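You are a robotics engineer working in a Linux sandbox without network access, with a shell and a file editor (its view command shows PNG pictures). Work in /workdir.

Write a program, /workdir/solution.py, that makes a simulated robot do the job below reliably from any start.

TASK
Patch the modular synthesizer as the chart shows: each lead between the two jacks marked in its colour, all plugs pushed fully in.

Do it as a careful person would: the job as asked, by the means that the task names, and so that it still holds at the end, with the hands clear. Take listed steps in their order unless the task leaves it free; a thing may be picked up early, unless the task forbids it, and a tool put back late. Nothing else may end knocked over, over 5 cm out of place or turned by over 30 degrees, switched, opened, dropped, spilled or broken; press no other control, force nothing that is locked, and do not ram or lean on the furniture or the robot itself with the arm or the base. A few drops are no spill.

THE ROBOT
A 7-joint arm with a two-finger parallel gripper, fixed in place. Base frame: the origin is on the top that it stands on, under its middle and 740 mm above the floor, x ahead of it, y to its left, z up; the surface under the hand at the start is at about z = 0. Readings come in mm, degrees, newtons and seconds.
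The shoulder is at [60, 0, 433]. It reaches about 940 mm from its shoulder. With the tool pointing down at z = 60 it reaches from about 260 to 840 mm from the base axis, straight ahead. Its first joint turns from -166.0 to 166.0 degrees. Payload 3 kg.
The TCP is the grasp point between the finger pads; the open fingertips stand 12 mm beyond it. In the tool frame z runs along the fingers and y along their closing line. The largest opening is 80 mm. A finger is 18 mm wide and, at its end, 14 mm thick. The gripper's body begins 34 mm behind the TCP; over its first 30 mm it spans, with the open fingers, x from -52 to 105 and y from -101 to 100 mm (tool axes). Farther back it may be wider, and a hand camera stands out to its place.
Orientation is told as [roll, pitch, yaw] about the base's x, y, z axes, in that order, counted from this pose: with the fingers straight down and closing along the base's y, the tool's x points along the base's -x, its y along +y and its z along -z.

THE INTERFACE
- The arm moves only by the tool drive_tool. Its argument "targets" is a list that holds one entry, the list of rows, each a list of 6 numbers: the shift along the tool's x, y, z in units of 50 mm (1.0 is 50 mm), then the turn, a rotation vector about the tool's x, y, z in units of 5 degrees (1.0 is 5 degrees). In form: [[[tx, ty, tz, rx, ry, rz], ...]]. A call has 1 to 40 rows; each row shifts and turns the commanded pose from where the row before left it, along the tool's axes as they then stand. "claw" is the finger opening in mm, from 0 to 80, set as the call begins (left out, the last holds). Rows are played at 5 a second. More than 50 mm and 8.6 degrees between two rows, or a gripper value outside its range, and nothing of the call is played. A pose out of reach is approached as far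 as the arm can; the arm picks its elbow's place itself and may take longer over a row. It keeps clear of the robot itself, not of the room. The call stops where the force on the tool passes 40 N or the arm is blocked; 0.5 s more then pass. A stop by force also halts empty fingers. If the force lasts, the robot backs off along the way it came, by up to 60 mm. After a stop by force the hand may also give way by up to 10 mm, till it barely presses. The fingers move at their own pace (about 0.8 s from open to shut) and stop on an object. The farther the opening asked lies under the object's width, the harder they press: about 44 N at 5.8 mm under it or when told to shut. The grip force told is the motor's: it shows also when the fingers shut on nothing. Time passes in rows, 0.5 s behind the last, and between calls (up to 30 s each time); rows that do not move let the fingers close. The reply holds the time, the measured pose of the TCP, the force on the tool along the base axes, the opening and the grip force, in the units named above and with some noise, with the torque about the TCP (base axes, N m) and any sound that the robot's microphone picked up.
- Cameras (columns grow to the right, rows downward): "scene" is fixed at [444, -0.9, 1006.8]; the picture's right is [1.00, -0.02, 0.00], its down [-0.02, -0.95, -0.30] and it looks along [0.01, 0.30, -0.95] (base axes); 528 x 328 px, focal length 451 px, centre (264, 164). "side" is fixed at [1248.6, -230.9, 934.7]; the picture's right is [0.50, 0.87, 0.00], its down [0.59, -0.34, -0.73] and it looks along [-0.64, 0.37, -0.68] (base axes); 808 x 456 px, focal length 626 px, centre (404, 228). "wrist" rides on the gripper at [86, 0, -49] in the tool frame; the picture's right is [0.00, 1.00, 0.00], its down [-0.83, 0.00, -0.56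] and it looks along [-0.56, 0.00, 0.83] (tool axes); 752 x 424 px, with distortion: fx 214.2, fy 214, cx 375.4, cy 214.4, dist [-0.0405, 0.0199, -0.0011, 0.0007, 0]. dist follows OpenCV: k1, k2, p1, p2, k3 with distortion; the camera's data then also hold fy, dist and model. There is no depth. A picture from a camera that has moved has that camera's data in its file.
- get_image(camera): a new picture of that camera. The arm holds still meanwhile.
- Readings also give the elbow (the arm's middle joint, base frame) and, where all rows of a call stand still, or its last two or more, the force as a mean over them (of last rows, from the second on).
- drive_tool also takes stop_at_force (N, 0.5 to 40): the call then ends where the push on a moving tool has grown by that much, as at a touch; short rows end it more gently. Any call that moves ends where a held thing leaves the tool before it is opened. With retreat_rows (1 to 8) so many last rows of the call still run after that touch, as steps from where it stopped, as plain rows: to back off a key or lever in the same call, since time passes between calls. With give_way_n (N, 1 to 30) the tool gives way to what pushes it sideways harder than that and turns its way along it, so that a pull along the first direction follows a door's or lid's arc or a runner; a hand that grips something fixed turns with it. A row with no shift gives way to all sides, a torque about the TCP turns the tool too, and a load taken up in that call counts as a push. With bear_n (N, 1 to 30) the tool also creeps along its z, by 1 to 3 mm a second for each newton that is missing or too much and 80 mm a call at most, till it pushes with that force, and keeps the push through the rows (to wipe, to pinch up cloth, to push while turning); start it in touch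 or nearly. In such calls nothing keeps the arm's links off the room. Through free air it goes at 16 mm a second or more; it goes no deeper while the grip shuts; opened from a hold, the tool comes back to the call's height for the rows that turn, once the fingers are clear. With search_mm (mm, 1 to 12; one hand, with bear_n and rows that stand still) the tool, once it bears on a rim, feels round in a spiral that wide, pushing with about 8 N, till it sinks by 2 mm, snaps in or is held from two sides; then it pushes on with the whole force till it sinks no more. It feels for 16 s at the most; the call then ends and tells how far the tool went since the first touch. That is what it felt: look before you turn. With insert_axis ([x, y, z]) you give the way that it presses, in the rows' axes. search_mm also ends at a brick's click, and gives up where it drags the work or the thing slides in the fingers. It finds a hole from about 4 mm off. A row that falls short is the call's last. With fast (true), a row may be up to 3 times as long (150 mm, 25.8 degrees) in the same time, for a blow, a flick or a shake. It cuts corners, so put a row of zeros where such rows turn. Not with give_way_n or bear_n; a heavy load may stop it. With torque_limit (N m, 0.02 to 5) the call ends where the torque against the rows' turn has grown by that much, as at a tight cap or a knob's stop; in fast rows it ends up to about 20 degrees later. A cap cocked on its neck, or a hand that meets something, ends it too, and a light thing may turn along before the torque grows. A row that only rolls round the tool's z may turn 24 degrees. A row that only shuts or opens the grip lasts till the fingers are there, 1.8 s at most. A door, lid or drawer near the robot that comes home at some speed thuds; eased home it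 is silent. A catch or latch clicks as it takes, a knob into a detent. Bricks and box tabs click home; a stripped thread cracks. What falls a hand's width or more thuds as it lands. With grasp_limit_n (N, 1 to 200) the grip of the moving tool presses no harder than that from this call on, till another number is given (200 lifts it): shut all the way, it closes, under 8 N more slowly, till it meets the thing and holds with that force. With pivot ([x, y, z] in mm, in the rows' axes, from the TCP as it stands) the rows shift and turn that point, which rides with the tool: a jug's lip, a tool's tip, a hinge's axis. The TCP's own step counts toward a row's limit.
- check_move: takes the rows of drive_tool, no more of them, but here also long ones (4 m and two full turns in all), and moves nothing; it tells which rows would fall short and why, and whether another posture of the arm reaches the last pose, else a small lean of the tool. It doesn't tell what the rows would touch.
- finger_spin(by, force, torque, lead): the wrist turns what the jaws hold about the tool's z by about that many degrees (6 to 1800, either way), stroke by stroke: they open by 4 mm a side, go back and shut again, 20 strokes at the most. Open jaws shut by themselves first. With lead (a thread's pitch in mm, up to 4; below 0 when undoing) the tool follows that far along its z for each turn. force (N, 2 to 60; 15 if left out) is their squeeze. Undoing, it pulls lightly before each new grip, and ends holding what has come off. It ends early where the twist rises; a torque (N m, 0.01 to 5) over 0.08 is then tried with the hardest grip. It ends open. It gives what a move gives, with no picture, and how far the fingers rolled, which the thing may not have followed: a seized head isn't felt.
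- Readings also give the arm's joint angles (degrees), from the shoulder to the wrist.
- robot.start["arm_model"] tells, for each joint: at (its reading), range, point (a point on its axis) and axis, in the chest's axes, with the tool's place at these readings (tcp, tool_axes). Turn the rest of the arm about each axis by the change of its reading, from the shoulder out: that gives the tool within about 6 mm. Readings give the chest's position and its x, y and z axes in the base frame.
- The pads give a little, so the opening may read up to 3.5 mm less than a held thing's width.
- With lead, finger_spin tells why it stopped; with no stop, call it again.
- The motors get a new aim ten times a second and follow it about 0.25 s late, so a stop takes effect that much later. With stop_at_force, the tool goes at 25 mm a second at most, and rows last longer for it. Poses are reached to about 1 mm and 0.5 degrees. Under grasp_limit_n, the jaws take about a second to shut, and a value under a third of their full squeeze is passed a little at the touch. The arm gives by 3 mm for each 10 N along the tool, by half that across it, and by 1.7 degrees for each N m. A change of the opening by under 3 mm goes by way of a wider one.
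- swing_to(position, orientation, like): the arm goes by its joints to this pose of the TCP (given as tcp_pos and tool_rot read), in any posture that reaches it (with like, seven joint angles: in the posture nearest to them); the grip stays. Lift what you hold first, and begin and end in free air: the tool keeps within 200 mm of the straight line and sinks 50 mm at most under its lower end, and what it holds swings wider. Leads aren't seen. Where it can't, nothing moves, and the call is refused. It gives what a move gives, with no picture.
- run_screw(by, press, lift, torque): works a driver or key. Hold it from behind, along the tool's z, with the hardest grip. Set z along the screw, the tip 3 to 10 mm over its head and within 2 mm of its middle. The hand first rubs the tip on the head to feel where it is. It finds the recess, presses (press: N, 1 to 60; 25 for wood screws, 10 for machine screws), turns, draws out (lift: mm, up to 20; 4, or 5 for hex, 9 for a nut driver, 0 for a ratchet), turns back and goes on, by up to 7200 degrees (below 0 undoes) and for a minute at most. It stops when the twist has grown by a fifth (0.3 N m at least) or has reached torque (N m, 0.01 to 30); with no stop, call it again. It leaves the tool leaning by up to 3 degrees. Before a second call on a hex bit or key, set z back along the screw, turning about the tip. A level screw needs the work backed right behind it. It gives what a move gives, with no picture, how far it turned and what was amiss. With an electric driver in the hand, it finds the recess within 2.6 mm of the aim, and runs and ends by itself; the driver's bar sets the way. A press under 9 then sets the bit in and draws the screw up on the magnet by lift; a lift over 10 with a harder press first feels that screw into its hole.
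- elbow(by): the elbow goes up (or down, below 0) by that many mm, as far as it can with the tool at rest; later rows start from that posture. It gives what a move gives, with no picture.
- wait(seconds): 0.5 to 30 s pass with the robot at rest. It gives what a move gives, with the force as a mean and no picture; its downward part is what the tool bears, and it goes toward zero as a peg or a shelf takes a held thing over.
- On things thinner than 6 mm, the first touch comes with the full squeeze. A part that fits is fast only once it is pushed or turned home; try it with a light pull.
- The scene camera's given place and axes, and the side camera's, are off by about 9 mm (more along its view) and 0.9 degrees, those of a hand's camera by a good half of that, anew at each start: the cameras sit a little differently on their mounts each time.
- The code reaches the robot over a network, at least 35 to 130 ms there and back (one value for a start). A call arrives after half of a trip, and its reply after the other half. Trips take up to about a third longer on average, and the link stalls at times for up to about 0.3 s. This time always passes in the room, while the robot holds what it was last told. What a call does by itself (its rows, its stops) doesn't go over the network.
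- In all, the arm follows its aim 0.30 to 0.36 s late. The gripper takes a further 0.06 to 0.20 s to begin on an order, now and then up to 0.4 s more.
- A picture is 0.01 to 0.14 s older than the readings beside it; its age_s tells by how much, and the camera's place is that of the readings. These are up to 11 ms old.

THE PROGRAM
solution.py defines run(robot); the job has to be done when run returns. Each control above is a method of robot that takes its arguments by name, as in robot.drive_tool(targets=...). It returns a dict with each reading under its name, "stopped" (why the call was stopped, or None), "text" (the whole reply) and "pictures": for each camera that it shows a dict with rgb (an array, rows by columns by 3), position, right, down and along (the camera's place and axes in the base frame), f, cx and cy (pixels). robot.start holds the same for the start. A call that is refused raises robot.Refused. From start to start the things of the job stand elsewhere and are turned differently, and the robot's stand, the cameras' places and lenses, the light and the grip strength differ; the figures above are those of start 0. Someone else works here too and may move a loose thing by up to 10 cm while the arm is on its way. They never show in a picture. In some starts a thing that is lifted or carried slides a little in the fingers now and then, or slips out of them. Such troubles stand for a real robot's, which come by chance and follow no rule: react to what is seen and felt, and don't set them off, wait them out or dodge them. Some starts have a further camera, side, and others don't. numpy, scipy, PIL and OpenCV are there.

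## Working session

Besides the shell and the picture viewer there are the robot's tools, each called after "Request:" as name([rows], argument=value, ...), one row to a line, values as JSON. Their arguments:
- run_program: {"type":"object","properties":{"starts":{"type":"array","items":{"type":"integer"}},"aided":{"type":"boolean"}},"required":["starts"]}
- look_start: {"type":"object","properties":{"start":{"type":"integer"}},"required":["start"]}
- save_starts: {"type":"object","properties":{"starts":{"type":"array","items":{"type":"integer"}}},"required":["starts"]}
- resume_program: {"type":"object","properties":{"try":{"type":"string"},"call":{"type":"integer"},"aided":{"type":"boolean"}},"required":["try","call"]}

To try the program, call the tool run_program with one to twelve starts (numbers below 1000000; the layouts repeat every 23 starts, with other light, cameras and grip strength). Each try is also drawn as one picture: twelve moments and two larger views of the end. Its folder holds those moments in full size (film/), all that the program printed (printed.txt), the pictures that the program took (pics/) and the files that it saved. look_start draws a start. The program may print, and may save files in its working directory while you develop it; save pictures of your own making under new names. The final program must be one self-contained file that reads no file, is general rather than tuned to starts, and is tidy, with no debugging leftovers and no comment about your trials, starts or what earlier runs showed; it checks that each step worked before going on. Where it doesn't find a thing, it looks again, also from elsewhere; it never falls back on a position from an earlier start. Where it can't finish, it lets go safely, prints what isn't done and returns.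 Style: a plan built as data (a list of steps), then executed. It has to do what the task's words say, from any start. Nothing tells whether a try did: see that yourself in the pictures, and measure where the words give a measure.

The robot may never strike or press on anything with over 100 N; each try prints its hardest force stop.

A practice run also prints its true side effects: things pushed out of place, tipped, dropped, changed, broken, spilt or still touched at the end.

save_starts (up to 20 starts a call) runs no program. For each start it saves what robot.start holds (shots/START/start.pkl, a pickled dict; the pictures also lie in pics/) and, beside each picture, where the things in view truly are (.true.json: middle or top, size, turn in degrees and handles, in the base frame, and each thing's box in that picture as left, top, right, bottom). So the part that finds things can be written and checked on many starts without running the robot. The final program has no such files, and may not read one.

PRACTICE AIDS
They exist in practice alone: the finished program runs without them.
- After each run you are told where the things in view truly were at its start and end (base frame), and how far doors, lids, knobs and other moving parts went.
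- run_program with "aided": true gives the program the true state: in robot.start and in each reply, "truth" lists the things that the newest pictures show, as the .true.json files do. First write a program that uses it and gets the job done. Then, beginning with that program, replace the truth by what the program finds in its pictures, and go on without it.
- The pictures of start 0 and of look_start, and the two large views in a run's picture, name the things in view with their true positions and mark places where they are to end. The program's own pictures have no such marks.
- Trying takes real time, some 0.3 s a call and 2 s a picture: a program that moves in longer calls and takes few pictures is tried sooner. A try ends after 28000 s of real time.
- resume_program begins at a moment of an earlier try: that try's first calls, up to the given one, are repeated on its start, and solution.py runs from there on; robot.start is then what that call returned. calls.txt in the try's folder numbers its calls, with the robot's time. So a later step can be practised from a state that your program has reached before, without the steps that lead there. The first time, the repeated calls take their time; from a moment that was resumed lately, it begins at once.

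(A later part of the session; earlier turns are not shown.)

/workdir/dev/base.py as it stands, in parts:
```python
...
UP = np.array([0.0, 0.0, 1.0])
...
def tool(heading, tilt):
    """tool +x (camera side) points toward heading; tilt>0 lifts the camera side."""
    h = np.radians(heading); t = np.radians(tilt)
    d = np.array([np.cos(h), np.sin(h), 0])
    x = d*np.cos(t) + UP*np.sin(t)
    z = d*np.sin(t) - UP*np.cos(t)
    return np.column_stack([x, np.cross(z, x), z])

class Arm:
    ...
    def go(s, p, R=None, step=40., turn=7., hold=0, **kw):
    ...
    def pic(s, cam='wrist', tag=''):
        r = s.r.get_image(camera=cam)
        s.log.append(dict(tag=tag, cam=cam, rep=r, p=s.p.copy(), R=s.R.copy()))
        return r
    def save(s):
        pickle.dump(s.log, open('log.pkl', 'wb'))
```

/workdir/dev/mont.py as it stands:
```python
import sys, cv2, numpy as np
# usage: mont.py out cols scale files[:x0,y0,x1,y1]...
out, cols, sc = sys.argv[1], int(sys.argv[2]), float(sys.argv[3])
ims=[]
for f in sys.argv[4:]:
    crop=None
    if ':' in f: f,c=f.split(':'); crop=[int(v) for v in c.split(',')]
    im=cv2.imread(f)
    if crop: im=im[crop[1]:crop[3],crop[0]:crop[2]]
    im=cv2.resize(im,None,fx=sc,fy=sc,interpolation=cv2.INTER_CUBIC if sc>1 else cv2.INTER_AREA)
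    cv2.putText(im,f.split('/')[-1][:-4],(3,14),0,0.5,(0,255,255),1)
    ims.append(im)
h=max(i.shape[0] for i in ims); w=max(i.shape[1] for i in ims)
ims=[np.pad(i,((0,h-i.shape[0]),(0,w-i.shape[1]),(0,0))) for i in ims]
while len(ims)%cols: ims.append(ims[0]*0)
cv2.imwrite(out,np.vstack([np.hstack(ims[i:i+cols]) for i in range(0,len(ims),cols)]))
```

```bash
cd /workdir; cat > dev/e5.py <<'EOF'
def show(a, col):
    T = [(t['centre'], t['yaw'], t['tilt']) for t in a.rep.get('truth', []) if t['name'] == col+' plug' or 'synth' in t['name']]
    print('      ', T, [l for l in a.rep['text'].split('\n')[11:] if 'chest' not in l and 'stop' not in l])
def run(robot):
    a = Arm(robot)
    key = int(robot.start['tcp_pos'][0])
    col, c, h, lean, skew = {485: ('green', (431,109), -86, 40, 0), 469: ('yellow', (276,142), 254, 0, 0), 231: ('yellow', (323,100), 262, 40, 0), 452: ('green', (392,-221), 232, 25, 0), 492: ('yellow', (291,110), 250, 20, 0), 258: ('green', (422,117), 267, 40, 0)}[key]
    d = np.array([np.cos(np.radians(h)), np.sin(np.radians(h)), 0])
    R = tool(h+skew, lean)
    g = np.array([*c, 0]) - 10*d; g[2] = 16
    a.go([450, 0, 250], tool(200, 0), claw=24)
    a.go(g + 120*UP, R); a.pic(); a.pic('side'); a.pic('scene')
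    a.go(g + 6*UP, R, step=20)
    a.go(g - 8*UP, R, step=1.5, stop_at_force=2.5)
    a.go(a.p, R, hold=5, claw=0); a.pic(tag='held')
    for z in range(60, 530, 50):
        a.go([g[0], g[1], z], R, step=10, hold=2, stop_at_force=6); show(a, col)
        if a.rep['stopped']: break
    a.pic(tag='up'); a.pic('side'); a.pic('scene')
    if not a.rep['stopped']:
        a.go([g[0], g[1], 440], R, step=10); show(a, col)
        e = np.array([-.6,-.8,0]) if key == 452 else np.array([1., 0, 0])
        for k in range(1, 7):
            a.go(np.array([g[0], g[1], 440-40*k]) + e*30*k, R, step=15); show(a, col)
        a.pic(tag='up'); a.pic('side'); a.pic('scene')
    a.save()
    print(' '*1500)
EOF
cat dev/base.py dev/e5.py > solution.py
```

```text
(no output)
```

Request:
run_program(starts=[1,4,8,19], aided=true)

```text
start 1: the program ran to its end; ended at 13 s after 13 calls; force stops 0; side effects: patch green a is still touched; picture: runs/008_start1/film.png
truly, at the start (base frame, mm): yellow patch lead middle [108.0, 390.0, 4.0]; yellow plug middle [102.0, 273.0, 5.0], turned -175.0 degrees; yellow plug middle [141.0, 279.0, 5.0], turned -170.0 degrees; blue patch lead middle [706.0, 272.0, 2.0]; blue plug middle [665.0, 163.0, 5.0], turned 169.0 degrees; blue plug middle [704.0, 155.0, 5.0], turned 169.0 degrees; red patch lead middle [65.0, 394.0, 2.0]; red plug middle [-1.0, 310.0, 5.0], turned 160.0 degrees; red plug middle [17.0, 278.0, 5.0], turned 151.0 degrees; green patch lead middle [442.0, 226.0, 2.0]; green plug middle [431.0, 109.0, 5.0], turned -176.0 degrees; green plug middle [471.0, 112.0, 5.0], turned -176.0 degrees; modular synthesizer middle [360.0, 302.0, 34.0], turned 6.0 degrees
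truly, at the end (base frame, mm): yellow patch lead middle [108.0, 390.0, 4.0]; yellow plug middle [102.0, 273.0, 5.0], turned -175.0 degrees; yellow plug middle [141.0, 279.0, 5.0], turned -170.0 degrees; blue patch lead middle [706.0, 272.0, 2.0]; blue plug middle [665.0, 163.0, 5.0], turned 169.0 degrees; blue plug middle [704.0, 155.0, 5.0], turned 169.0 degrees; red patch lead middle [65.0, 394.0, 2.0]; red plug middle [-1.0, 310.0, 5.0], turned 160.0 degrees; red plug middle [17.0, 278.0, 5.0], turned 151.0 degrees; green patch lead middle [442.0, 226.0, 7.0]; green plug middle [431.0, 112.0, 37.0], turned -176.0 degrees; green plug middle [471.0, 112.0, 5.0], turned -175.0 degrees; modular synthesizer middle [360.0, 302.0, 34.0], turned 6.0 degrees; orange block middle [810.0, 212.0, 30.0], turned 5.0 degrees; teal block middle [810.0, 302.0, 45.0], turned -1.0 degrees; patch chart middle [426.0, 553.0, 133.0], turned 3.0 degrees
6.7 go [430.3 119.   22. ] err [ 0.4 -0.5 -0.4] [-0.09 -0.08 -0.04] F [-1.0, 0.5, -1.0] w 23.7 0.1 q [28.6, 42.7, -0.9, 131.2, -59.7, 42.3, -8.5] 
t 8.9 go [430.3 119.    8. ] err [0.2 0.2 7.1] [ 0.01 -0.08  0.06] F [0.8, -0.4, -0.4] w 23.6 0.1 q [28.7, 43.9, -1.0, 130.5, -59.9, 42.0, -8.1] stopped in row 8: the force on the tool changed by as much as was asked; the commanded pose now lies on the row's line, as far along as the tool got
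t 10.8 go [430.5 119.2  15.1] err [0. 0. 0.] [ 0.01 -0.08  0.06] F [-0.4, 0.7, 0.1] w 8.4 20.4 q [28.7, 43.9, -1.0, 130.5, -59.9, 42.0, -8.1] 
t 13.2 go [430.3 119.   60. ] err [ -0.5   3.  -13.1] [ 0.31 -0.13  0.13] F [-0.3, 4.6, -1.8] w 8.3 21.2 q [28.1, 38.2, 0.0, 133.8, -58.2, 43.4, -10.4] stopped in row 5: the force on the tool changed by as much as was asked; the commanded pose now lies on the row's line, as far along as the tool got
       [([431.0, 112.0, 37.0], -176.0, 92), ([471.0, 112.0, 5.0], -175.0, 90), ([360.0, 302.0, 34.0], 6.0, 0)] []

start 4: the program ran to its end; ended at 44 s after 32 calls; force stops 0; side effects: patch yellow b is still touched; picture: runs/008_start4/film.png
truly, at the start (base frame, mm): yellow patch lead middle [263.0, 262.0, 2.0]; yellow plug middle [237.0, 153.0, 5.0], turned 164.0 degrees; yellow plug middle [276.0, 142.0, 5.0], turned 164.0 degrees; blue patch lead middle [697.0, 213.0, 4.0]; blue plug middle [748.0, 106.0, 5.0], turned -144.0 degrees; blue plug middle [780.0, 131.0, 5.0], turned -147.0 degrees; red patch lead middle [135.0, 387.0, 2.0]; red plug middle [146.0, 270.0, 5.0], turned -165.0 degrees; red plug middle [184.0, 280.0, 5.0], turned -165.0 degrees; green patch lead middle [717.0, 209.0, 5.0]; green plug middle [632.0, 134.0, 5.0], turned 149.0 degrees; green plug middle [658.0, 105.0, 5.0], turned 148.0 degrees; modular synthesizer middle [441.0, 275.0, 34.0], turned -1.0 degrees
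truly, at the end (base frame, mm): yellow patch lead middle [403.0, 220.0, 91.0]; yellow plug middle [273.0, 151.0, 11.0], turned 99.0 degrees; yellow plug middle [455.0, 141.0, 192.0], turned 164.0 degrees; blue patch lead middle [697.0, 213.0, 4.0]; blue plug middle [748.0, 106.0, 5.0], turned -144.0 degrees; blue plug middle [780.0, 131.0, 5.0], turned -147.0 degrees; red patch lead middle [135.0, 387.0, 2.0]; red plug middle [146.0, 270.0, 5.0], turned -165.0 degrees; red plug middle [184.0, 280.0, 5.0], turned -165.0 degrees; green patch lead middle [717.0, 209.0, 5.0]; green plug middle [632.0, 134.0, 5.0], turned 149.0 degrees; green plug middle [658.0, 105.0, 5.0], turned 148.0 degrees; modular synthesizer middle [441.0, 275.0, 34.0], turned -1.0 degrees; patch chart middle [367.0, 564.0, 133.0], turned -9.0 degrees
8 -0.2 ] F [0.5, 0.0, -0.2] w 8.4 24.2 q [-21.2, -38.3, 51.6, 161.2, 38.6, 51.7, -76.4] 
       [([260.0, 156.0, 18.0], 27.0, 46), ([367.0, 141.0, 311.0], 164.0, 90), ([441.0, 275.0, 34.0], -1.0, 0)] []
t 40.3 go [398.8 151.6 280. ] err [-1.6  1.8  0.6] [ 0.22  0.04 -0.2 ] F [-0.7, -0.4, -0.1] w 8.4 23.6 q [-30.3, -26.4, 60.5, 158.7, 36.4, 41.0, -75.5] 
       [([265.0, 156.0, 13.0], 41.0, 62), ([394.0, 144.0, 273.0], 164.0, 90), ([441.0, 275.0, 34.0], -1.0, 0)] []
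t 41.9 go [428.8 151.6 240. ] err [ 1.3 -1.   0.8] [0.05 0.19 0.3 ] F [-0.2, -0.3, 0.7] w 8.4 23.4 q [-50.5, -11.3, 76.9, 155.4, 23.2, 29.4, -68.8] 
       [([267.0, 154.0, 12.0], 73.0, 65), ([427.0, 141.0, 233.0], 164.0, 90), ([441.0, 275.0, 34.0], -1.0, 0)] []
t 43.5 go [458.8 151.6 200. ] err [-1.3 -1.  -0.3] [-0.32 -0.01 -0.3 ] F [0.1, -0.4, 0.0] w 8.4 23.9 q [-96.5, -15.4, 122.9, 150.0, 31.4, 24.9, -75.3] 
       [([273.0, 151.0, 11.0], 99.0, 68), ([455.0, 141.0, 192.0], 164.0, 90), ([441.0, 275.0, 34.0], -1.0, 0)] []

start 8: the program ran to its end; ended at 15 s after 13 calls; force stops 0; side effects: patch yellow b is still touched; picture: runs/008_start8/film.png
truly, at the start (base frame, mm): yellow patch lead middle [319.0, 217.0, 2.0]; yellow plug middle [283.0, 105.0, 5.0], turned 172.0 degrees; yellow plug middle [323.0, 100.0, 5.0], turned 172.0 degrees; blue patch lead middle [650.0, 196.0, 2.0]; blue plug middle [694.0, 87.0, 5.0], turned -148.0 degrees; blue plug middle [728.0, 108.0, 5.0], turned -148.0 degrees; red patch lead middle [154.0, 377.0, 2.0]; red plug middle [154.0, 273.0, 5.0], turned -165.0 degrees; red plug middle [192.0, 283.0, 5.0], turned -165.0 degrees; green patch lead middle [630.0, 326.0, 3.0]; green plug middle [650.0, 209.0, 5.0], turned -163.0 degrees; green plug middle [694.0, 228.0, 5.0], turned -157.0 degrees; patch chart middle [319.0, 528.0, 133.0], turned 1.0 degrees; modular synthesizer middle [449.0, 259.0, 34.0], turned -9.0 degrees
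truly, at the end (base frame, mm): yellow patch lead middle [317.0, 214.0, 8.0]; yellow plug middle [284.0, 105.0, 5.0], turned 172.0 degrees; yellow plug middle [322.0, 101.0, 46.0], turned 172.0 degrees; blue patch lead middle [650.0, 196.0, 2.0]; blue plug middle [694.0, 87.0, 5.0], turned -148.0 degrees; blue plug middle [728.0, 108.0, 5.0], turned -148.0 degrees; red patch lead middle [154.0, 377.0, 2.0]; green patch lead middle [630.0, 326.0, 3.0]; green plug middle [650.0, 209.0, 5.0], turned -163.0 degrees; green plug middle [694.0, 228.0, 5.0], turned -157.0 degrees; modular synthesizer middle [449.0, 259.0, 34.0], turned -9.0 degrees; patch chart middle [319.0, 528.0, 133.0], turned 1.0 degrees
.4 109.9  22. ] err [ 0.5 -0.7 -0.5] [ 0.24  0.28 -0.36] F [-0.3, -0.3, -0.4] w 24.5 0.0 q [55.1, 41.4, -17.6, 145.7, -31.0, 28.5, -11.4] 
t 10.1 go [324.4 109.9   8. ] err [-1.3  0.3  7.1] [ 0.08 -0.17  0.13] F [0.5, -0.1, 0.0] w 24.5 0.0 q [55.9, 42.7, -17.7, 145.2, -31.5, 27.7, -10.3] stopped in row 7: the force on the tool changed by as much as was asked; the commanded pose now lies on the row's line, as far along as the tool got
t 12.0 go [323.1 110.2  15.1] err [0.2 0.8 0.2] [-0.4   0.05  0.2 ] F [-0.2, -0.9, 0.0] w 8.2 32.9 q [55.8, 42.8, -17.4, 144.8, -31.2, 28.5, -10.5] 
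t 14.8 go [324.4 109.9  60. ] err [-0.5  2.  -3.5] [-0.2   0.03 -0.2 ] F [0.2, 2.5, -2.3] w 8.2 33.0 q [56.0, 34.2, -18.2, 148.8, -31.4, 32.8, -12.1] stopped in row 7: the force on the tool changed by as much as was asked; the commanded pose now lies on the row's line, as far along as the tool got
       [([284.0, 105.0, 5.0], 172.0, 90), ([322.0, 101.0, 46.0], 172.0, 90), ([449.0, 259.0, 34.0], -9.0, 0)] []

start 19: the program ran to its end; ended at 13 s after 13 calls; force stops 0; side effects: patch yellow b is still touched; picture: runs/008_start19/film.png
truly, at the start (base frame, mm): yellow patch lead middle [312.0, 225.0, 2.0]; yellow plug middle [254.0, 123.0, 5.0], turned 160.0 degrees; yellow plug middle [291.0, 110.0, 5.0], turned 160.0 degrees; blue patch lead middle [656.0, 227.0, 2.0]; blue plug middle [684.0, 113.0, 5.0], turned -156.0 degrees; blue plug middle [721.0, 129.0, 5.0], turned -156.0 degrees; red patch lead middle [222.0, 199.0, 2.0]; red plug middle [156.0, 102.0, 5.0], turned 155.0 degrees; red plug middle [192.0, 85.0, 5.0], turned 155.0 degrees; green patch lead middle [602.0, 190.0, 4.0]; green plug middle [593.0, 73.0, 5.0], turned -144.0 degrees; green plug middle [626.0, 97.0, 5.0], turned -144.0 degrees; modular synthesizer middle [436.0, 260.0, 34.0], turned -3.0 degrees
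truly, at the end (base frame, mm): yellow patch lead middle [312.0, 225.0, 4.0]; yellow plug middle [254.0, 123.0, 5.0], turned 160.0 degrees; yellow plug middle [292.0, 111.0, 24.0], turned 160.0 degrees; blue patch lead middle [656.0, 227.0, 2.0]; blue plug middle [684.0, 113.0, 5.0], turned -156.0 degrees; blue plug middle [721.0, 129.0, 5.0], turned -156.0 degrees; red patch lead middle [222.0, 199.0, 2.0]; red plug middle [156.0, 102.0, 5.0], turned 155.0 degrees; red plug middle [192.0, 85.0, 5.0], turned 155.0 degrees; green patch lead middle [602.0, 190.0, 4.0]; green plug middle [593.0, 73.0, 5.0], turned -144.0 degrees; green plug middle [626.0, 97.0, 5.0], turned -144.0 degrees; modular synthesizer middle [436.0, 259.0, 34.0], turned -3.0 degrees
t 6.2 go [294.4 119.4  22. ] err [0.2 0.  0.3] [ 0.03  0.09 -0.13] F [-0.9, 0.0, 0.0] w 24.0 0.2 q [29.2, 36.9, -6.3, 152.2, -63.8, 11.7, 18.3] 
t 8.4 go [294.4 119.4   8. ] err [-0.3  0.3  6.7] [ 0.13  0.05 -0.03] F [0.2, 0.5, 0.4] w 24.0 0.2 q [30.2, 38.7, -7.1, 151.1, -64.8, 10.7, 19.8] stopped in row 8: the force on the tool changed by as much as was asked; the commanded pose now lies on the row's line, as far along as the tool got
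t 10.4 go [294.1 119.7  14.7] err [0.  0.1 0. ] [ 0.13  0.05 -0.03] F [-0.4, 1.0, 0.7] w 7.7 44.3 q [30.2, 38.7, -7.1, 151.1, -64.8, 10.7, 19.8] 
t 12.2 go [294.4 119.4  60. ] err [  0.9   1.1 -26.3] [ 0.22  0.02 -0.13] F [1.0, 4.1, -0.9] w 7.7 44.9 q [27.9, 34.2, -4.9, 153.7, -62.0, 13.0, 16.3] stopped in row 4: the force on the tool changed by as much as was asked; the commanded pose now lies on the row's line, as far along as the tool got
       [([254.0, 123.0, 5.0], 160.0, 90), ([292.0, 111.0, 24.0], 160.0, 93), ([436.0, 259.0, 34.0], -3.0, 0)] []
```

```bash
cd /workdir; for R in $(ls -d runs/* | tail -4); do echo $R; cat $R/printed.txt | tail -n +6 | sed 's/q \[[^]]*\]//; s/err \[[^]]*\] \[[^]]*\]//; s/\.0,/,/g; s/\.0]/]/g; s/  */ /g' | paste - - | cut -c1-200; done
```

```text
runs/008_start1
t 13.2 go [430.3 119. 60. ] F [-0.3, 4.6, -1.8] w 8.3 21.2 stopped in row 5: the force on the tool changed by as much as was asked; the commanded pose now lies on the row's line, as far along as the t
 	
runs/008_start19
t 12.2 go [294.4 119.4 60. ] F [1, 4.1, -0.9] w 7.7 44.9 stopped in row 4: the force on the tool changed by as much as was asked; the commanded pose now lies on the row's line, as far along as the too
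 	
runs/008_start4
t 16.6 go [278.8 151.6 60. ] F [-0.6, 0, -0.1] w 8.4 23.8 	 [([237, 153, 5], 164, 90), ([275, 142, 52], 164, 90), ([441, 275, 34], -1, 0)] []
t 19.7 go [278.8 151.6 110. ] F [0.3, 0.1, -0.5] w 8.4 24.5 	 [([234, 146, 5], 166, 90), ([276, 142, 102], 164, 90), ([441, 275, 34], -1, 0)] []
t 22.9 go [278.8 151.6 160. ] F [0.8, 0.2, 0] w 8.4 23.9 	 [([234, 143, 5], 161, 89), ([277, 141, 152], 164, 90), ([441, 275, 34], -1, 0)] []
t 26.2 go [278.8 151.6 210. ] F [0.1, 0.2, 0] w 8.4 24.1 	 [([233, 141, 7], 145, 76), ([277, 142, 204], 164, 90), ([441, 275, 34], -1, 0)] []
t 27.1 go [278.8 151.6 260. ] F [-0.2, 0.3, -0.3] w 8.4 23.9 	 [([233, 141, 7], 145, 76), ([276, 142, 206], 164, 90), ([441, 275, 34], -1, 0)] []
t 28.1 go [278.8 151.6 310. ] F [0.5, -0.3, 0.3] w 8.4 24.2 	 [([233, 141, 7], 145, 76), ([276, 142, 207], 164, 90), ([441, 275, 34], -1, 0)] []
t 29.1 go [278.8 151.6 360. ] F [-0.2, 0.2, -0.8] w 8.4 23.3 	 [([233, 141, 7], 145, 76), ([276, 142, 207], 164, 90), ([441, 275, 34], -1, 0)] []
t 30.0 go [278.8 151.6 410. ] F [0.3, 0.2, -0.8] w 8.4 24.3 	 [([233, 141, 7], 145, 76), ([276, 142, 207], 164, 90), ([441, 275, 34], -1, 0)] []
t 31.0 go [278.8 151.6 460. ] F [0.2, -0.2, -0.1] w 8.4 24.0 	 [([233, 141, 7], 145, 76), ([276, 142, 207], 164, 90), ([441, 275, 34], -1, 0)] []
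t 31.9 go [278.8 151.6 510. ] F [-1.6, -0.6, -1.5] w 8.4 24.3 	 [([233, 141, 7], 145, 76), ([276, 142, 207], 164, 90), ([441, 275, 34], -1, 0)] []
t 33.3 go [278.8 151.6 440. ] F [0.5, -0.4, -0.3] w 8.4 23.7 	 [([233, 141, 7], 145, 76), ([276, 142, 207], 164, 90), ([441, 275, 34], -1, 0)] []
t 34.3 go [308.8 151.6 400. ] F [-0.4, 0.4, -0.8] w 8.4 24.0 	 [([233, 141, 7], 145, 76), ([276, 142, 207], 164, 90), ([441, 275, 34], -1, 0)] []
t 37.2 go [338.8 151.6 360. ] F [0.7, -0.4, -0.3] w 8.4 24.5 	 [([248, 149, 22], 26, 28), ([337, 144, 353], 164, 90), ([441, 275, 34], -1, 0)] []
t 38.8 go [368.8 151.6 320. ] F [0.5, 0, -0.2] w 8.4 24.2 	 [([260, 156, 18], 27, 46), ([367, 141, 311], 164, 90), ([441, 275, 34], -1, 0)] []
t 40.3 go [398.8 151.6 280. ] F [-0.7, -0.4, -0.1] w 8.4 23.6 	 [([265, 156, 13], 41, 62), ([394, 144, 273], 164, 90), ([441, 275, 34], -1, 0)] []
t 41.9 go [428.8 151.6 240. ] F [-0.2, -0.3, 0.7] w 8.4 23.4 	 [([267, 154, 12], 73, 65), ([427, 141, 233], 164, 90), ([441, 275, 34], -1, 0)] []
t 43.5 go [458.8 151.6 200. ] F [0.1, -0.4, 0] w 8.4 23.9 	 [([273, 151, 11], 99, 68), ([455, 141, 192], 164, 90), ([441, 275, 34], -1, 0)] []
 	
runs/008_start8
t 14.8 go [324.4 109.9 60. ] F [0.2, 2.5, -2.3] w 8.2 33.0 stopped in row 7: the force on the tool changed by as much as was asked; the commanded pose now lies on the row's line, as far along as the t
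 	
```

```bash
cd /workdir; cat > dev/e6.py <<'EOF'
def show(a, col):
    T = [(t['centre'], t['yaw'], t['tilt']) + ((t['foot_top_z'],) if 'synth' in t['name'] else ()) for t in a.rep.get('truth', []) if t['name'] == col+' plug' or 'synth' in t['name']]
    print('      ', T, [l for l in a.rep['text'].split('\n')[11:] if 'chest' not in l and 'stop' not in l])
def run(robot):
    a = Arm(robot)
    key = int(robot.start['tcp_pos'][0])
    col, c, h, lean, skew = {485: ('green', (431,109), -86, 0, 0), 231: ('yellow', (323,100), 262, 0, 0), 452: ('green', (392,-221), 232, 0, 0), 492: ('yellow', (291,110), 250, 0, 0), 258: ('green', (422,117), 267, 0, 0)}[key]
    d = np.array([np.cos(np.radians(h)), np.sin(np.radians(h)), 0])
    R = tool(h+skew, lean)
    g = np.array([*c, 0]) - 5*d; g[2] = 13
    a.go([450, 0, 250], tool(200, 0), claw=24)
    a.go(g + 120*UP, R); a.pic(); a.pic('side'); a.pic('scene')
    a.go(g + 6*UP, R, step=20)
    a.go(g - 8*UP, R, step=1.5, stop_at_force=2.5)
    a.go(a.p, R, hold=5, claw=0); a.pic(tag='held')
    for s in [0,3,6,9,12,16,20,25,30,40,50,70,90,120,150]:
        a.go(g+4*UP+s*d, R, step=2, hold=3, stop_at_force=30); show(a, col)
        if a.rep['stopped'] or a.rep['grip_width'] < 3: break
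    a.pic(tag='up'); a.pic('side'); a.pic('scene')
    a.save()
    print(' '*1500+'.')
EOF
cat dev/base.py dev/e6.py > solution.py
```

```text
(no output)
```

Request:
run_program(starts=[1,8], aided=true)

```text
start 1: the program ran to its end; ended at 48 s after 27 calls; force stops 0; side effects: patch green a is still touched; picture: runs/009_start1/film.png
truly, at the start (base frame, mm): yellow patch lead middle [108.0, 390.0, 4.0]; yellow plug middle [102.0, 273.0, 5.0], turned -175.0 degrees; yellow plug middle [141.0, 279.0, 5.0], turned -170.0 degrees; blue patch lead middle [706.0, 272.0, 2.0]; blue plug middle [665.0, 163.0, 5.0], turned 169.0 degrees; blue plug middle [704.0, 155.0, 5.0], turned 169.0 degrees; red patch lead middle [65.0, 394.0, 2.0]; red plug middle [-1.0, 310.0, 5.0], turned 160.0 degrees; red plug middle [17.0, 278.0, 5.0], turned 151.0 degrees; green patch lead middle [442.0, 226.0, 2.0]; green plug middle [431.0, 109.0, 5.0], turned -176.0 degrees; green plug middle [471.0, 112.0, 5.0], turned -176.0 degrees; modular synthesizer middle [360.0, 302.0, 34.0], turned 6.0 degrees
truly, at the end (base frame, mm): yellow patch lead middle [108.0, 390.0, 4.0]; yellow plug middle [102.0, 273.0, 5.0], turned -175.0 degrees; yellow plug middle [141.0, 279.0, 5.0], turned -170.0 degrees; blue patch lead middle [706.0, 272.0, 2.0]; blue plug middle [665.0, 163.0, 5.0], turned 169.0 degrees; blue plug middle [704.0, 155.0, 5.0], turned 169.0 degrees; red patch lead middle [65.0, 394.0, 2.0]; red plug middle [-1.0, 310.0, 5.0], turned 160.0 degrees; red plug middle [17.0, 278.0, 5.0], turned 151.0 degrees; green patch lead middle [451.0, 136.0, 4.0]; green plug middle [441.0, -40.0, 10.0], turned -176.0 degrees; green plug middle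 [472.0, 102.0, 5.0], turned -172.0 degrees; modular synthesizer middle [354.0, 286.0, 34.0], turned -1.0 degrees; orange block middle [810.0, 212.0, 30.0], turned 5.0 degrees
9 q [7.3, 41.4, -3.1, 147.9, -12.1, -9.8, -77.1] 
       [([436.0, 39.0, 9.0], -176.0, 90), ([471.0, 106.0, 5.0], -174.0, 90), ([355.0, 289.0, 34.0], 0.0, 0, [0.0, 68.0])] []
t 38.8 go [436.9  24.2  17. ] err [ 0.1 -0.7  0.9] [-0.2  -0.01 -0.2 ] F [0.4, 8.3, -0.8] w 8.6 20.9 q [4.6, 41.1, -3.6, 147.8, -13.6, -9.1, -78.5] 
       [([437.0, 18.0, 10.0], -176.0, 91), ([472.0, 105.0, 5.0], -173.0, 90), ([355.0, 288.0, 34.0], 0.0, 0, [0.0, 68.0])] []
t 43.2 go [439.   -5.7  17. ] err [ 0.2 -1.  -0.8] [0.  0.  0.1] F [0.4, 6.5, -0.2] w 8.6 20.9 q [-0.4, 41.6, -3.9, 147.2, -16.4, -9.1, -81.2] 
       [([440.0, -12.0, 8.0], -176.0, 90), ([472.0, 103.0, 5.0], -173.0, 90), ([354.0, 287.0, 34.0], 0.0, 0, [0.0, 68.0])] []
t 47.5 go [441.1 -35.6  17. ] err [-0.   0.8  0.5] [-0.01  0.1   0.1 ] F [0.6, 6.6, -0.4] w 8.6 21.0 q [-4.8, 41.3, -4.1, 146.7, -18.7, -8.4, -83.4] 
       [([441.0, -40.0, 10.0], -176.0, 90), ([472.0, 102.0, 5.0], -172.0, 90), ([354.0, 286.0, 34.0], -1.0, 0, [0.0, 68.0])] []
                                                                                                                                                                                                                                                                                                                                                                                                                                                                                                                                                                                                                                                                                                                                                                                                                                                                                                                                                                                                                                                                                                                                                                                                                                                                          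                                                                                                                                                                                                                                                                                  .

start 8: the program ran to its end; ended at 48 s after 27 calls; force stops 0; side effects: patch yellow b is still touched; picture: runs/009_start8/film.png
truly, at the start (base frame, mm): yellow patch lead middle [319.0, 217.0, 2.0]; yellow plug middle [283.0, 105.0, 5.0], turned 172.0 degrees; yellow plug middle [323.0, 100.0, 5.0], turned 172.0 degrees; blue patch lead middle [650.0, 196.0, 2.0]; blue plug middle [694.0, 87.0, 5.0], turned -148.0 degrees; blue plug middle [728.0, 108.0, 5.0], turned -148.0 degrees; red patch lead middle [154.0, 377.0, 2.0]; red plug middle [154.0, 273.0, 5.0], turned -165.0 degrees; red plug middle [192.0, 283.0, 5.0], turned -165.0 degrees; green patch lead middle [630.0, 326.0, 3.0]; green plug middle [650.0, 209.0, 5.0], turned -163.0 degrees; green plug middle [694.0, 228.0, 5.0], turned -157.0 degrees; patch chart middle [319.0, 528.0, 133.0], turned 1.0 degrees; modular synthesizer middle [449.0, 259.0, 34.0], turned -9.0 degrees
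truly, at the end (base frame, mm): yellow patch lead middle [304.0, 103.0, 4.0]; yellow plug middle [252.0, 35.0, 5.0], turned -175.0 degrees; yellow plug middle [302.0, -47.0, 10.0], turned 172.0 degrees; blue patch lead middle [650.0, 196.0, 2.0]; blue plug middle [694.0, 87.0, 5.0], turned -148.0 degrees; blue plug middle [728.0, 108.0, 5.0], turned -148.0 degrees; red patch lead middle [154.0, 377.0, 2.0]; red plug middle [154.0, 273.0, 5.0], turned -165.0 degrees; red plug middle [192.0, 283.0, 5.0], turned -165.0 degrees; green patch lead middle [630.0, 326.0, 3.0]; green plug middle [650.0, 209.0, 5.0], turned -162.0 degrees; green plug middle [694.0, 228.0, 5.0], turned -157.0 degrees; modular synthesizer middle [447.0, 200.0, 34.0], turned 13.0 degrees
q [-12.8, 49.0, 23.3, 161.6, 33.7, -33.0, -108.2] 
       [([283.0, 100.0, 5.0], 169.0, 90), ([313.0, 30.0, 9.0], 172.0, 90), ([449.0, 248.0, 34.0], -4.0, 0, [0.0, 68.0])] []
t 39.5 go [311.2  15.8  17. ] err [-0.3 -0.6  0.2] [0.23 0.17 0.  ] F [1.9, 8.0, -1.3] w 8.2 32.9 q [-16.1, 48.2, 21.5, 162.7, 30.3, -32.3, -109.7] 
       [([278.0, 86.0, 5.0], -169.0, 90), ([310.0, 10.0, 10.0], 172.0, 90), ([448.0, 236.0, 34.0], 0.0, 0, [0.0, 68.0])] []
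t 43.8 go [307.  -13.9  17. ] err [ 0.7 -0.2  0.3] [0.23 0.17 0.  ] F [2.2, 9.3, -0.9] w 8.2 33.1 q [-20.2, 47.5, 18.6, 163.6, 26.0, -32.1, -111.7] 
       [([262.0, 54.0, 5.0], -175.0, 90), ([307.0, -20.0, 10.0], 172.0, 90), ([449.0, 217.0, 34.0], 7.0, 0, [0.0, 68.0])] []
t 48.0 go [302.8 -43.6  17. ] err [0.2 1.5 0.8] [-0.01 -0.1   0.3 ] F [4.5, 15.6, -1.4] w 8.2 32.4 q [-23.9, 46.9, 15.6, 164.3, 21.6, -32.2, -114.0] 
       [([252.0, 35.0, 5.0], -175.0, 90), ([302.0, -47.0, 10.0], 172.0, 90), ([447.0, 200.0, 34.0], 13.0, 0, [0.0, 68.0])] []
                                                                                                                                                                                                                                                                                                                                                                                                                                                                                                                                                                                                                                                                                                                                                                                                                                                                                                                                                                                                                                                                                                                                                                                                                                                                                                                                                                                                                                                                                                                                                            .
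```

```bash
cd /workdir; for R in $(ls -d runs/* | tail -2); do echo $R; sed -n 4p $R/printed.txt | cut -c1-60; cat $R/printed.txt | tail -n +6 | sed 's/q \[[^]]*\]//; s/err \[[^]]*\] \[[^]]*\]//; s/\.0,/,/g; s/\.0]/]/g; s/  */ /g' | paste - - | cut -c1-200; done; R=$(ls -d runs/* | tail -2|head -1);  R2=$(ls -d runs/* | tail -1); python3 dev/mont.py v/a.png 2 1 $(ls $R/pics/*wrist.png | tail -2) $(ls $R2/pics/*wrist.png | tail -2)
```

```text
runs/009_start1
t 8.5 go [430.7 114.    5. ] err [0.  0.2 7.3] [0.2  0.01 0.
t 12.4 go [430.7 114. 17. ] F [0, 0.8, -0.2] w 8.3 20.8 	 [([431, 109, 9], -176, 91), ([471, 112, 5], -176, 90), ([360, 302, 34], 6, 0, [0, 68])] []
t 14.2 go [430.9 111. 17. ] F [-0.7, 4.3, 0.3] w 8.3 21.2 	 [([431, 107, 9], -176, 90), ([471, 112, 5], -176, 90), ([360, 302, 34], 6, 0, [0, 68])] []
t 16.1 go [431.1 108. 17. ] F [-1.1, 8.7, -1.1] w 8.3 21.1 	 [([432, 104, 9], -175, 90), ([471, 112, 5], -176, 90), ([359, 301, 34], 6, 0, [0, 68])] []
t 18.1 go [431.3 105. 17. ] F [-1.9, 8.4, -0.9] w 8.3 21.2 	 [([432, 100, 9], -176, 90), ([471, 112, 5], -176, 90), ([359, 300, 34], 5, 0, [0, 68])] []
t 19.8 go [431.5 102. 17. ] F [-0.6, 7.5, -0.9] w 8.3 21.1 	 [([432, 97, 9], -176, 90), ([471, 112, 5], -176, 90), ([359, 299, 34], 5, 0, [0, 68])] []
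t 21.6 go [431.8 98. 17. ] F [-1.6, 8.2, -0.9] w 8.3 20.8 	 [([433, 93, 9], -176, 90), ([471, 112, 5], -176, 90), ([358, 297, 34], 4, 0, [0, 68])] []
t 23.5 go [432. 94. 17.] F [-1, 7.8, -0.5] w 8.3 20.5 	 [([432, 88, 9], -176, 90), ([471, 112, 5], -176, 90), ([358, 296, 34], 3, 0, [0, 68])] []
t 25.5 go [432.4 89. 17. ] F [-0.6, 9.2, -0.4] w 8.3 21.2 	 [([433, 84, 9], -176, 90), ([471, 112, 5], -176, 90), ([357, 294, 34], 3, 0, [0, 68])] []
t 27.4 go [432.7 84.1 17. ] F [-0.3, 8.7, -1.3] w 8.3 20.4 	 [([433, 78, 9], -176, 91), ([471, 111, 5], -175, 90), ([357, 293, 34], 2, 0, [0, 68])] []
t 29.8 go [433.4 74.1 17. ] F [-0.5, 8.2, -1.6] w 8.3 21.4 	 [([434, 69, 9], -176, 90), ([471, 110, 5], -175, 90), ([356, 291, 34], 1, 0, [0, 68])] []
t 32.1 go [434.1 64.1 17. ] F [-0.7, 8.3, -0.8] w 8.3 21.0 	 [([434, 59, 9], -176, 90), ([471, 108, 5], -175, 90), ([356, 290, 34], 1, 0, [0, 68])] []
t 35.5 go [435.5 44.2 17. ] F [-0.3, 7.4, -0.8] w 8.6 20.9 	 [([436, 39, 9], -176, 90), ([471, 106, 5], -174, 90), ([355, 289, 34], 0, 0, [0, 68])] []
t 38.8 go [436.9 24.2 17. ] F [0.4, 8.3, -0.8] w 8.6 20.9 	 [([437, 18, 10], -176, 91), ([472, 105, 5], -173, 90), ([355, 288, 34], 0, 0, [0, 68])] []
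t 43.2 go [439. -5.7 17. ] F [0.4, 6.5, -0.2] w 8.6 20.9 	 [([440, -12, 8], -176, 90), ([472, 103, 5], -173, 90), ([354, 287, 34], 0, 0, [0, 68])] []
t 47.5 go [441.1 -35.6 17. ] F [0.6, 6.6, -0.4] w 8.6 21.0 	 [([441, -40, 10], -176, 90), ([472, 102, 5], -172, 90), ([354, 286, 34], -1, 0, [0, 68])] []
 .	
runs/009_start8
t 9.7 go [323.7 105.    5. ] err [-1.3  0.5  7.3] [ 0.1  -0.
t 13.6 go [323.7 105. 17. ] F [0.1, -0.1, -0.3] w 8.2 33.2 	 [([283, 105, 5], 172, 90), ([324, 100, 10], 172, 91), ([449, 259, 34], -9, 0, [0, 68])] []
t 15.2 go [323.3 102. 17. ] F [1, 3.9, 0.2] w 8.2 32.9 	 [([283, 105, 5], 172, 90), ([322, 98, 9], 172, 90), ([449, 259, 34], -9, 0, [0, 68])] []
t 17.2 go [322.9 99. 17. ] F [0.8, 5.4, -0.4] w 8.2 32.9 	 [([283, 105, 5], 172, 90), ([323, 94, 10], 172, 90), ([449, 259, 34], -9, 0, [0, 68])] []
t 18.9 go [322.4 96. 17. ] F [1.5, 5.7, -1.3] w 8.2 33.1 	 [([283, 105, 5], 172, 90), ([321, 91, 9], 172, 90), ([449, 259, 34], -9, 0, [0, 68])] []
t 20.6 go [322. 93.1 17. ] F [0.7, 6.4, -0.6] w 8.2 33.5 	 [([283, 105, 5], 172, 90), ([321, 88, 10], 172, 90), ([449, 259, 34], -9, 0, [0, 68])] []
t 22.4 go [321.5 89.1 17. ] F [0.6, 5.6, -0.6] w 8.2 32.6 	 [([283, 105, 5], 172, 90), ([321, 83, 10], 172, 90), ([449, 259, 34], -9, 0, [0, 68])] []
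t 24.1 go [320.9 85.1 17. ] F [0.1, 6.4, -0.6] w 8.2 33.4 	 [([283, 105, 5], 172, 90), ([320, 79, 9], 172, 91), ([449, 259, 34], -9, 0, [0, 68])] []
t 26.0 go [320.2 80.2 17. ] F [0.9, 6.5, 0.1] w 8.2 33.0 	 [([283, 105, 5], 172, 90), ([320, 76, 10], 172, 91), ([449, 259, 34], -9, 0, [0, 68])] []
t 27.9 go [319.5 75.2 17. ] F [0.7, 5.8, -0.2] w 8.2 32.5 	 [([283, 105, 5], 172, 90), ([319, 70, 9], 172, 90), ([449, 259, 34], -9, 0, [0, 68])] []
t 30.2 go [318.1 65.3 17. ] F [0.3, 9.2, -0.6] w 8.2 33.1 	 [([283, 105, 5], 172, 90), ([317, 60, 10], 172, 90), ([449, 259, 34], -9, 0, [0, 68])] []
t 32.7 go [316.7 55.4 17. ] F [1, 10, -0.9] w 8.2 33.0 	 [([283, 105, 5], 172, 90), ([316, 51, 9], 172, 90), ([449, 259, 34], -8, 0, [0, 68])] []
t 36.2 go [314. 35.6 17. ] F [0.8, 9.5, -0.7] w 8.2 33.3 	 [([283, 100, 5], 169, 90), ([313, 30, 9], 172, 90), ([449, 248, 34], -4, 0, [0, 68])] []
t 39.5 go [311.2 15.8 17. ] F [1.9, 8, -1.3] w 8.2 32.9 	 [([278, 86, 5], -169, 90), ([310, 10, 10], 172, 90), ([448, 236, 34], 0, 0, [0, 68])] []
t 43.8 go [307. -13.9 17. ] F [2.2, 9.3, -0.9] w 8.2 33.1 	 [([262, 54, 5], -175, 90), ([307, -20, 10], 172, 90), ([449, 217, 34], 7, 0, [0, 68])] []
t 48.0 go [302.8 -43.6 17. ] F [4.5, 15.6, -1.4] w 8.2 32.4 	 [([252, 35, 5], -175, 90), ([302, -47, 10], 172, 90), ([447, 200, 34], 13, 0, [0, 68])] []
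 .	
```

View /workdir/v/a.png

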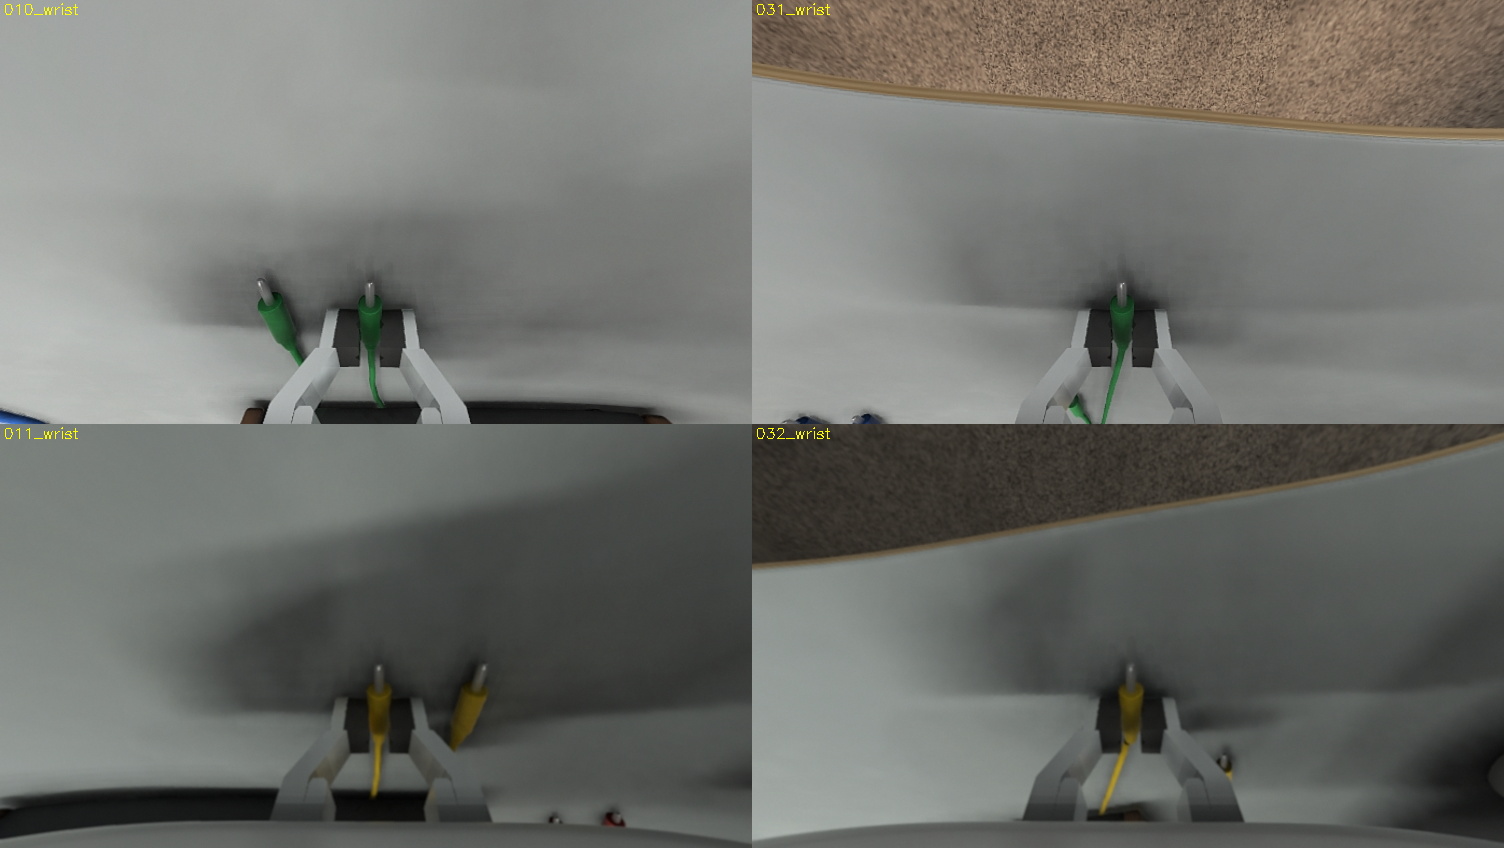

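```bash
cd /workdir; cat >> dev/base.py <<'EOF'
import builtins
if __name__ != '__main__':
    def print(*a):
        with open('log.txt', 'a') as f: builtins.print(*a, file=f)
EOF
python3 - <<'EOF'
s=open('/workdir/dev/e6.py').read()
i=s.index("    for s in [0,3")
s=s[:i]+'''    sc, yaw = {485: ((360,302),6), 231: ((449,259),-9), 452: ((461,-47),-46), 492: ((436,260),-3), 258: ((297,299),15)}[key]
    n = np.array([np.sin(np.radians(yaw)), -np.cos(np.radians(yaw)), 0])
    L = ((np.array([*c,0])-[*sc,0])@n - 70)/(d@n)
    E = np.array([*c,0]) - L*d; L -= 25
    print(E, L)
    for an in [30, 60, 90]:
        R = tool(h, an/3)
        a.go(E + (L-8)*(np.cos(np.radians(an))*d + np.sin(np.radians(an))*UP) + R@[20,0,-8], R, step=10, hold=2); show(a, col)
    p = a.p.copy()
    for s in [5,10,15,20,25,30,40,50,70,90,120,150,180,210,240,270]:
        a.go(p+s*UP, R, step=4, hold=3, stop_at_force=25); show(a, col)
        if s in (40, 120, 210): a.pic('side'); a.pic('scene')
        if a.rep['stopped'] or a.rep['grip_width'] < 3: break
    a.pic(tag='up'); a.pic('side'); a.pic('scene')
    a.save()
'''
open('/workdir/dev/e7.py','w').write(s)
EOF
cat dev/base.py dev/e7.py > solution.py
```

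```text
(no output)
```

Request:
run_program(starts=[1,8], aided=true)

```text
start 1: the program ran to its end; ended at 55 s after 37 calls; force stops 0; side effects: patch green a is still touched; picture: runs/010_start1/film.png
truly, at the start (base frame, mm): yellow patch lead middle [108.0, 390.0, 4.0]; yellow plug middle [102.0, 273.0, 5.0], turned -175.0 degrees; yellow plug middle [141.0, 279.0, 5.0], turned -170.0 degrees; blue patch lead middle [706.0, 272.0, 2.0]; blue plug middle [665.0, 163.0, 5.0], turned 169.0 degrees; blue plug middle [704.0, 155.0, 5.0], turned 169.0 degrees; red patch lead middle [65.0, 394.0, 2.0]; red plug middle [-1.0, 310.0, 5.0], turned 160.0 degrees; red plug middle [17.0, 278.0, 5.0], turned 151.0 degrees; green patch lead middle [442.0, 226.0, 2.0]; green plug middle [431.0, 109.0, 5.0], turned -176.0 degrees; green plug middle [471.0, 112.0, 5.0], turned -176.0 degrees; modular synthesizer middle [360.0, 302.0, 34.0], turned 6.0 degrees
truly, at the end (base frame, mm): yellow patch lead middle [108.0, 390.0, 4.0]; yellow plug middle [102.0, 273.0, 5.0], turned -175.0 degrees; yellow plug middle [141.0, 279.0, 5.0], turned -170.0 degrees; blue patch lead middle [706.0, 272.0, 2.0]; blue plug middle [665.0, 163.0, 5.0], turned 169.0 degrees; blue plug middle [704.0, 155.0, 5.0], turned 169.0 degrees; red patch lead middle [65.0, 394.0, 2.0]; red plug middle [-1.0, 310.0, 5.0], turned 160.0 degrees; red plug middle [17.0, 278.0, 5.0], turned 151.0 degrees; green patch lead middle [443.0, 187.0, 186.0]; green plug middle [424.0, 214.0, 376.0], turned -172.0 degrees; green plug middle [502.0, 122.0, 19.0], turned -118.0 degrees; modular synthesizer middle [360.0, 302.0, 34.0], turned 6.0 degrees; patch chart middle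 [426.0, 553.0, 133.0], turned 3.0 degrees

start 8: the program ran to its end; ended at 55 s after 37 calls; force stops 0; side effects: patch yellow b is still touched; picture: runs/010_start8/film.png
truly, at the start (base frame, mm): yellow patch lead middle [319.0, 217.0, 2.0]; yellow plug middle [283.0, 105.0, 5.0], turned 172.0 degrees; yellow plug middle [323.0, 100.0, 5.0], turned 172.0 degrees; blue patch lead middle [650.0, 196.0, 2.0]; blue plug middle [694.0, 87.0, 5.0], turned -148.0 degrees; blue plug middle [728.0, 108.0, 5.0], turned -148.0 degrees; red patch lead middle [154.0, 377.0, 2.0]; red plug middle [154.0, 273.0, 5.0], turned -165.0 degrees; red plug middle [192.0, 283.0, 5.0], turned -165.0 degrees; green patch lead middle [630.0, 326.0, 3.0]; green plug middle [650.0, 209.0, 5.0], turned -163.0 degrees; green plug middle [694.0, 228.0, 5.0], turned -157.0 degrees; patch chart middle [319.0, 528.0, 133.0], turned 1.0 degrees; modular synthesizer middle [449.0, 259.0, 34.0], turned -9.0 degrees
truly, at the end (base frame, mm): yellow patch lead middle [351.0, 202.0, 173.0]; yellow plug middle [343.0, 141.0, 14.0], turned 58.0 degrees; yellow plug middle [334.0, 186.0, 359.0], turned 173.0 degrees; blue patch lead middle [650.0, 196.0, 2.0]; blue plug middle [694.0, 87.0, 5.0], turned -148.0 degrees; blue plug middle [728.0, 108.0, 5.0], turned -148.0 degrees; red patch lead middle [154.0, 377.0, 2.0]; red plug middle [154.0, 273.0, 5.0], turned -165.0 degrees; red plug middle [192.0, 283.0, 5.0], turned -165.0 degrees; green patch lead middle [631.0, 326.0, 3.0]; green plug middle [650.0, 209.0, 5.0], turned -162.0 degrees; green plug middle [694.0, 228.0, 5.0], turned -157.0 degrees; modular synthesizer middle [450.0, 260.0, 34.0], turned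 -9.0 degrees; patch chart middle [319.0, 528.0, 133.0], turned 1.0 degrees
```

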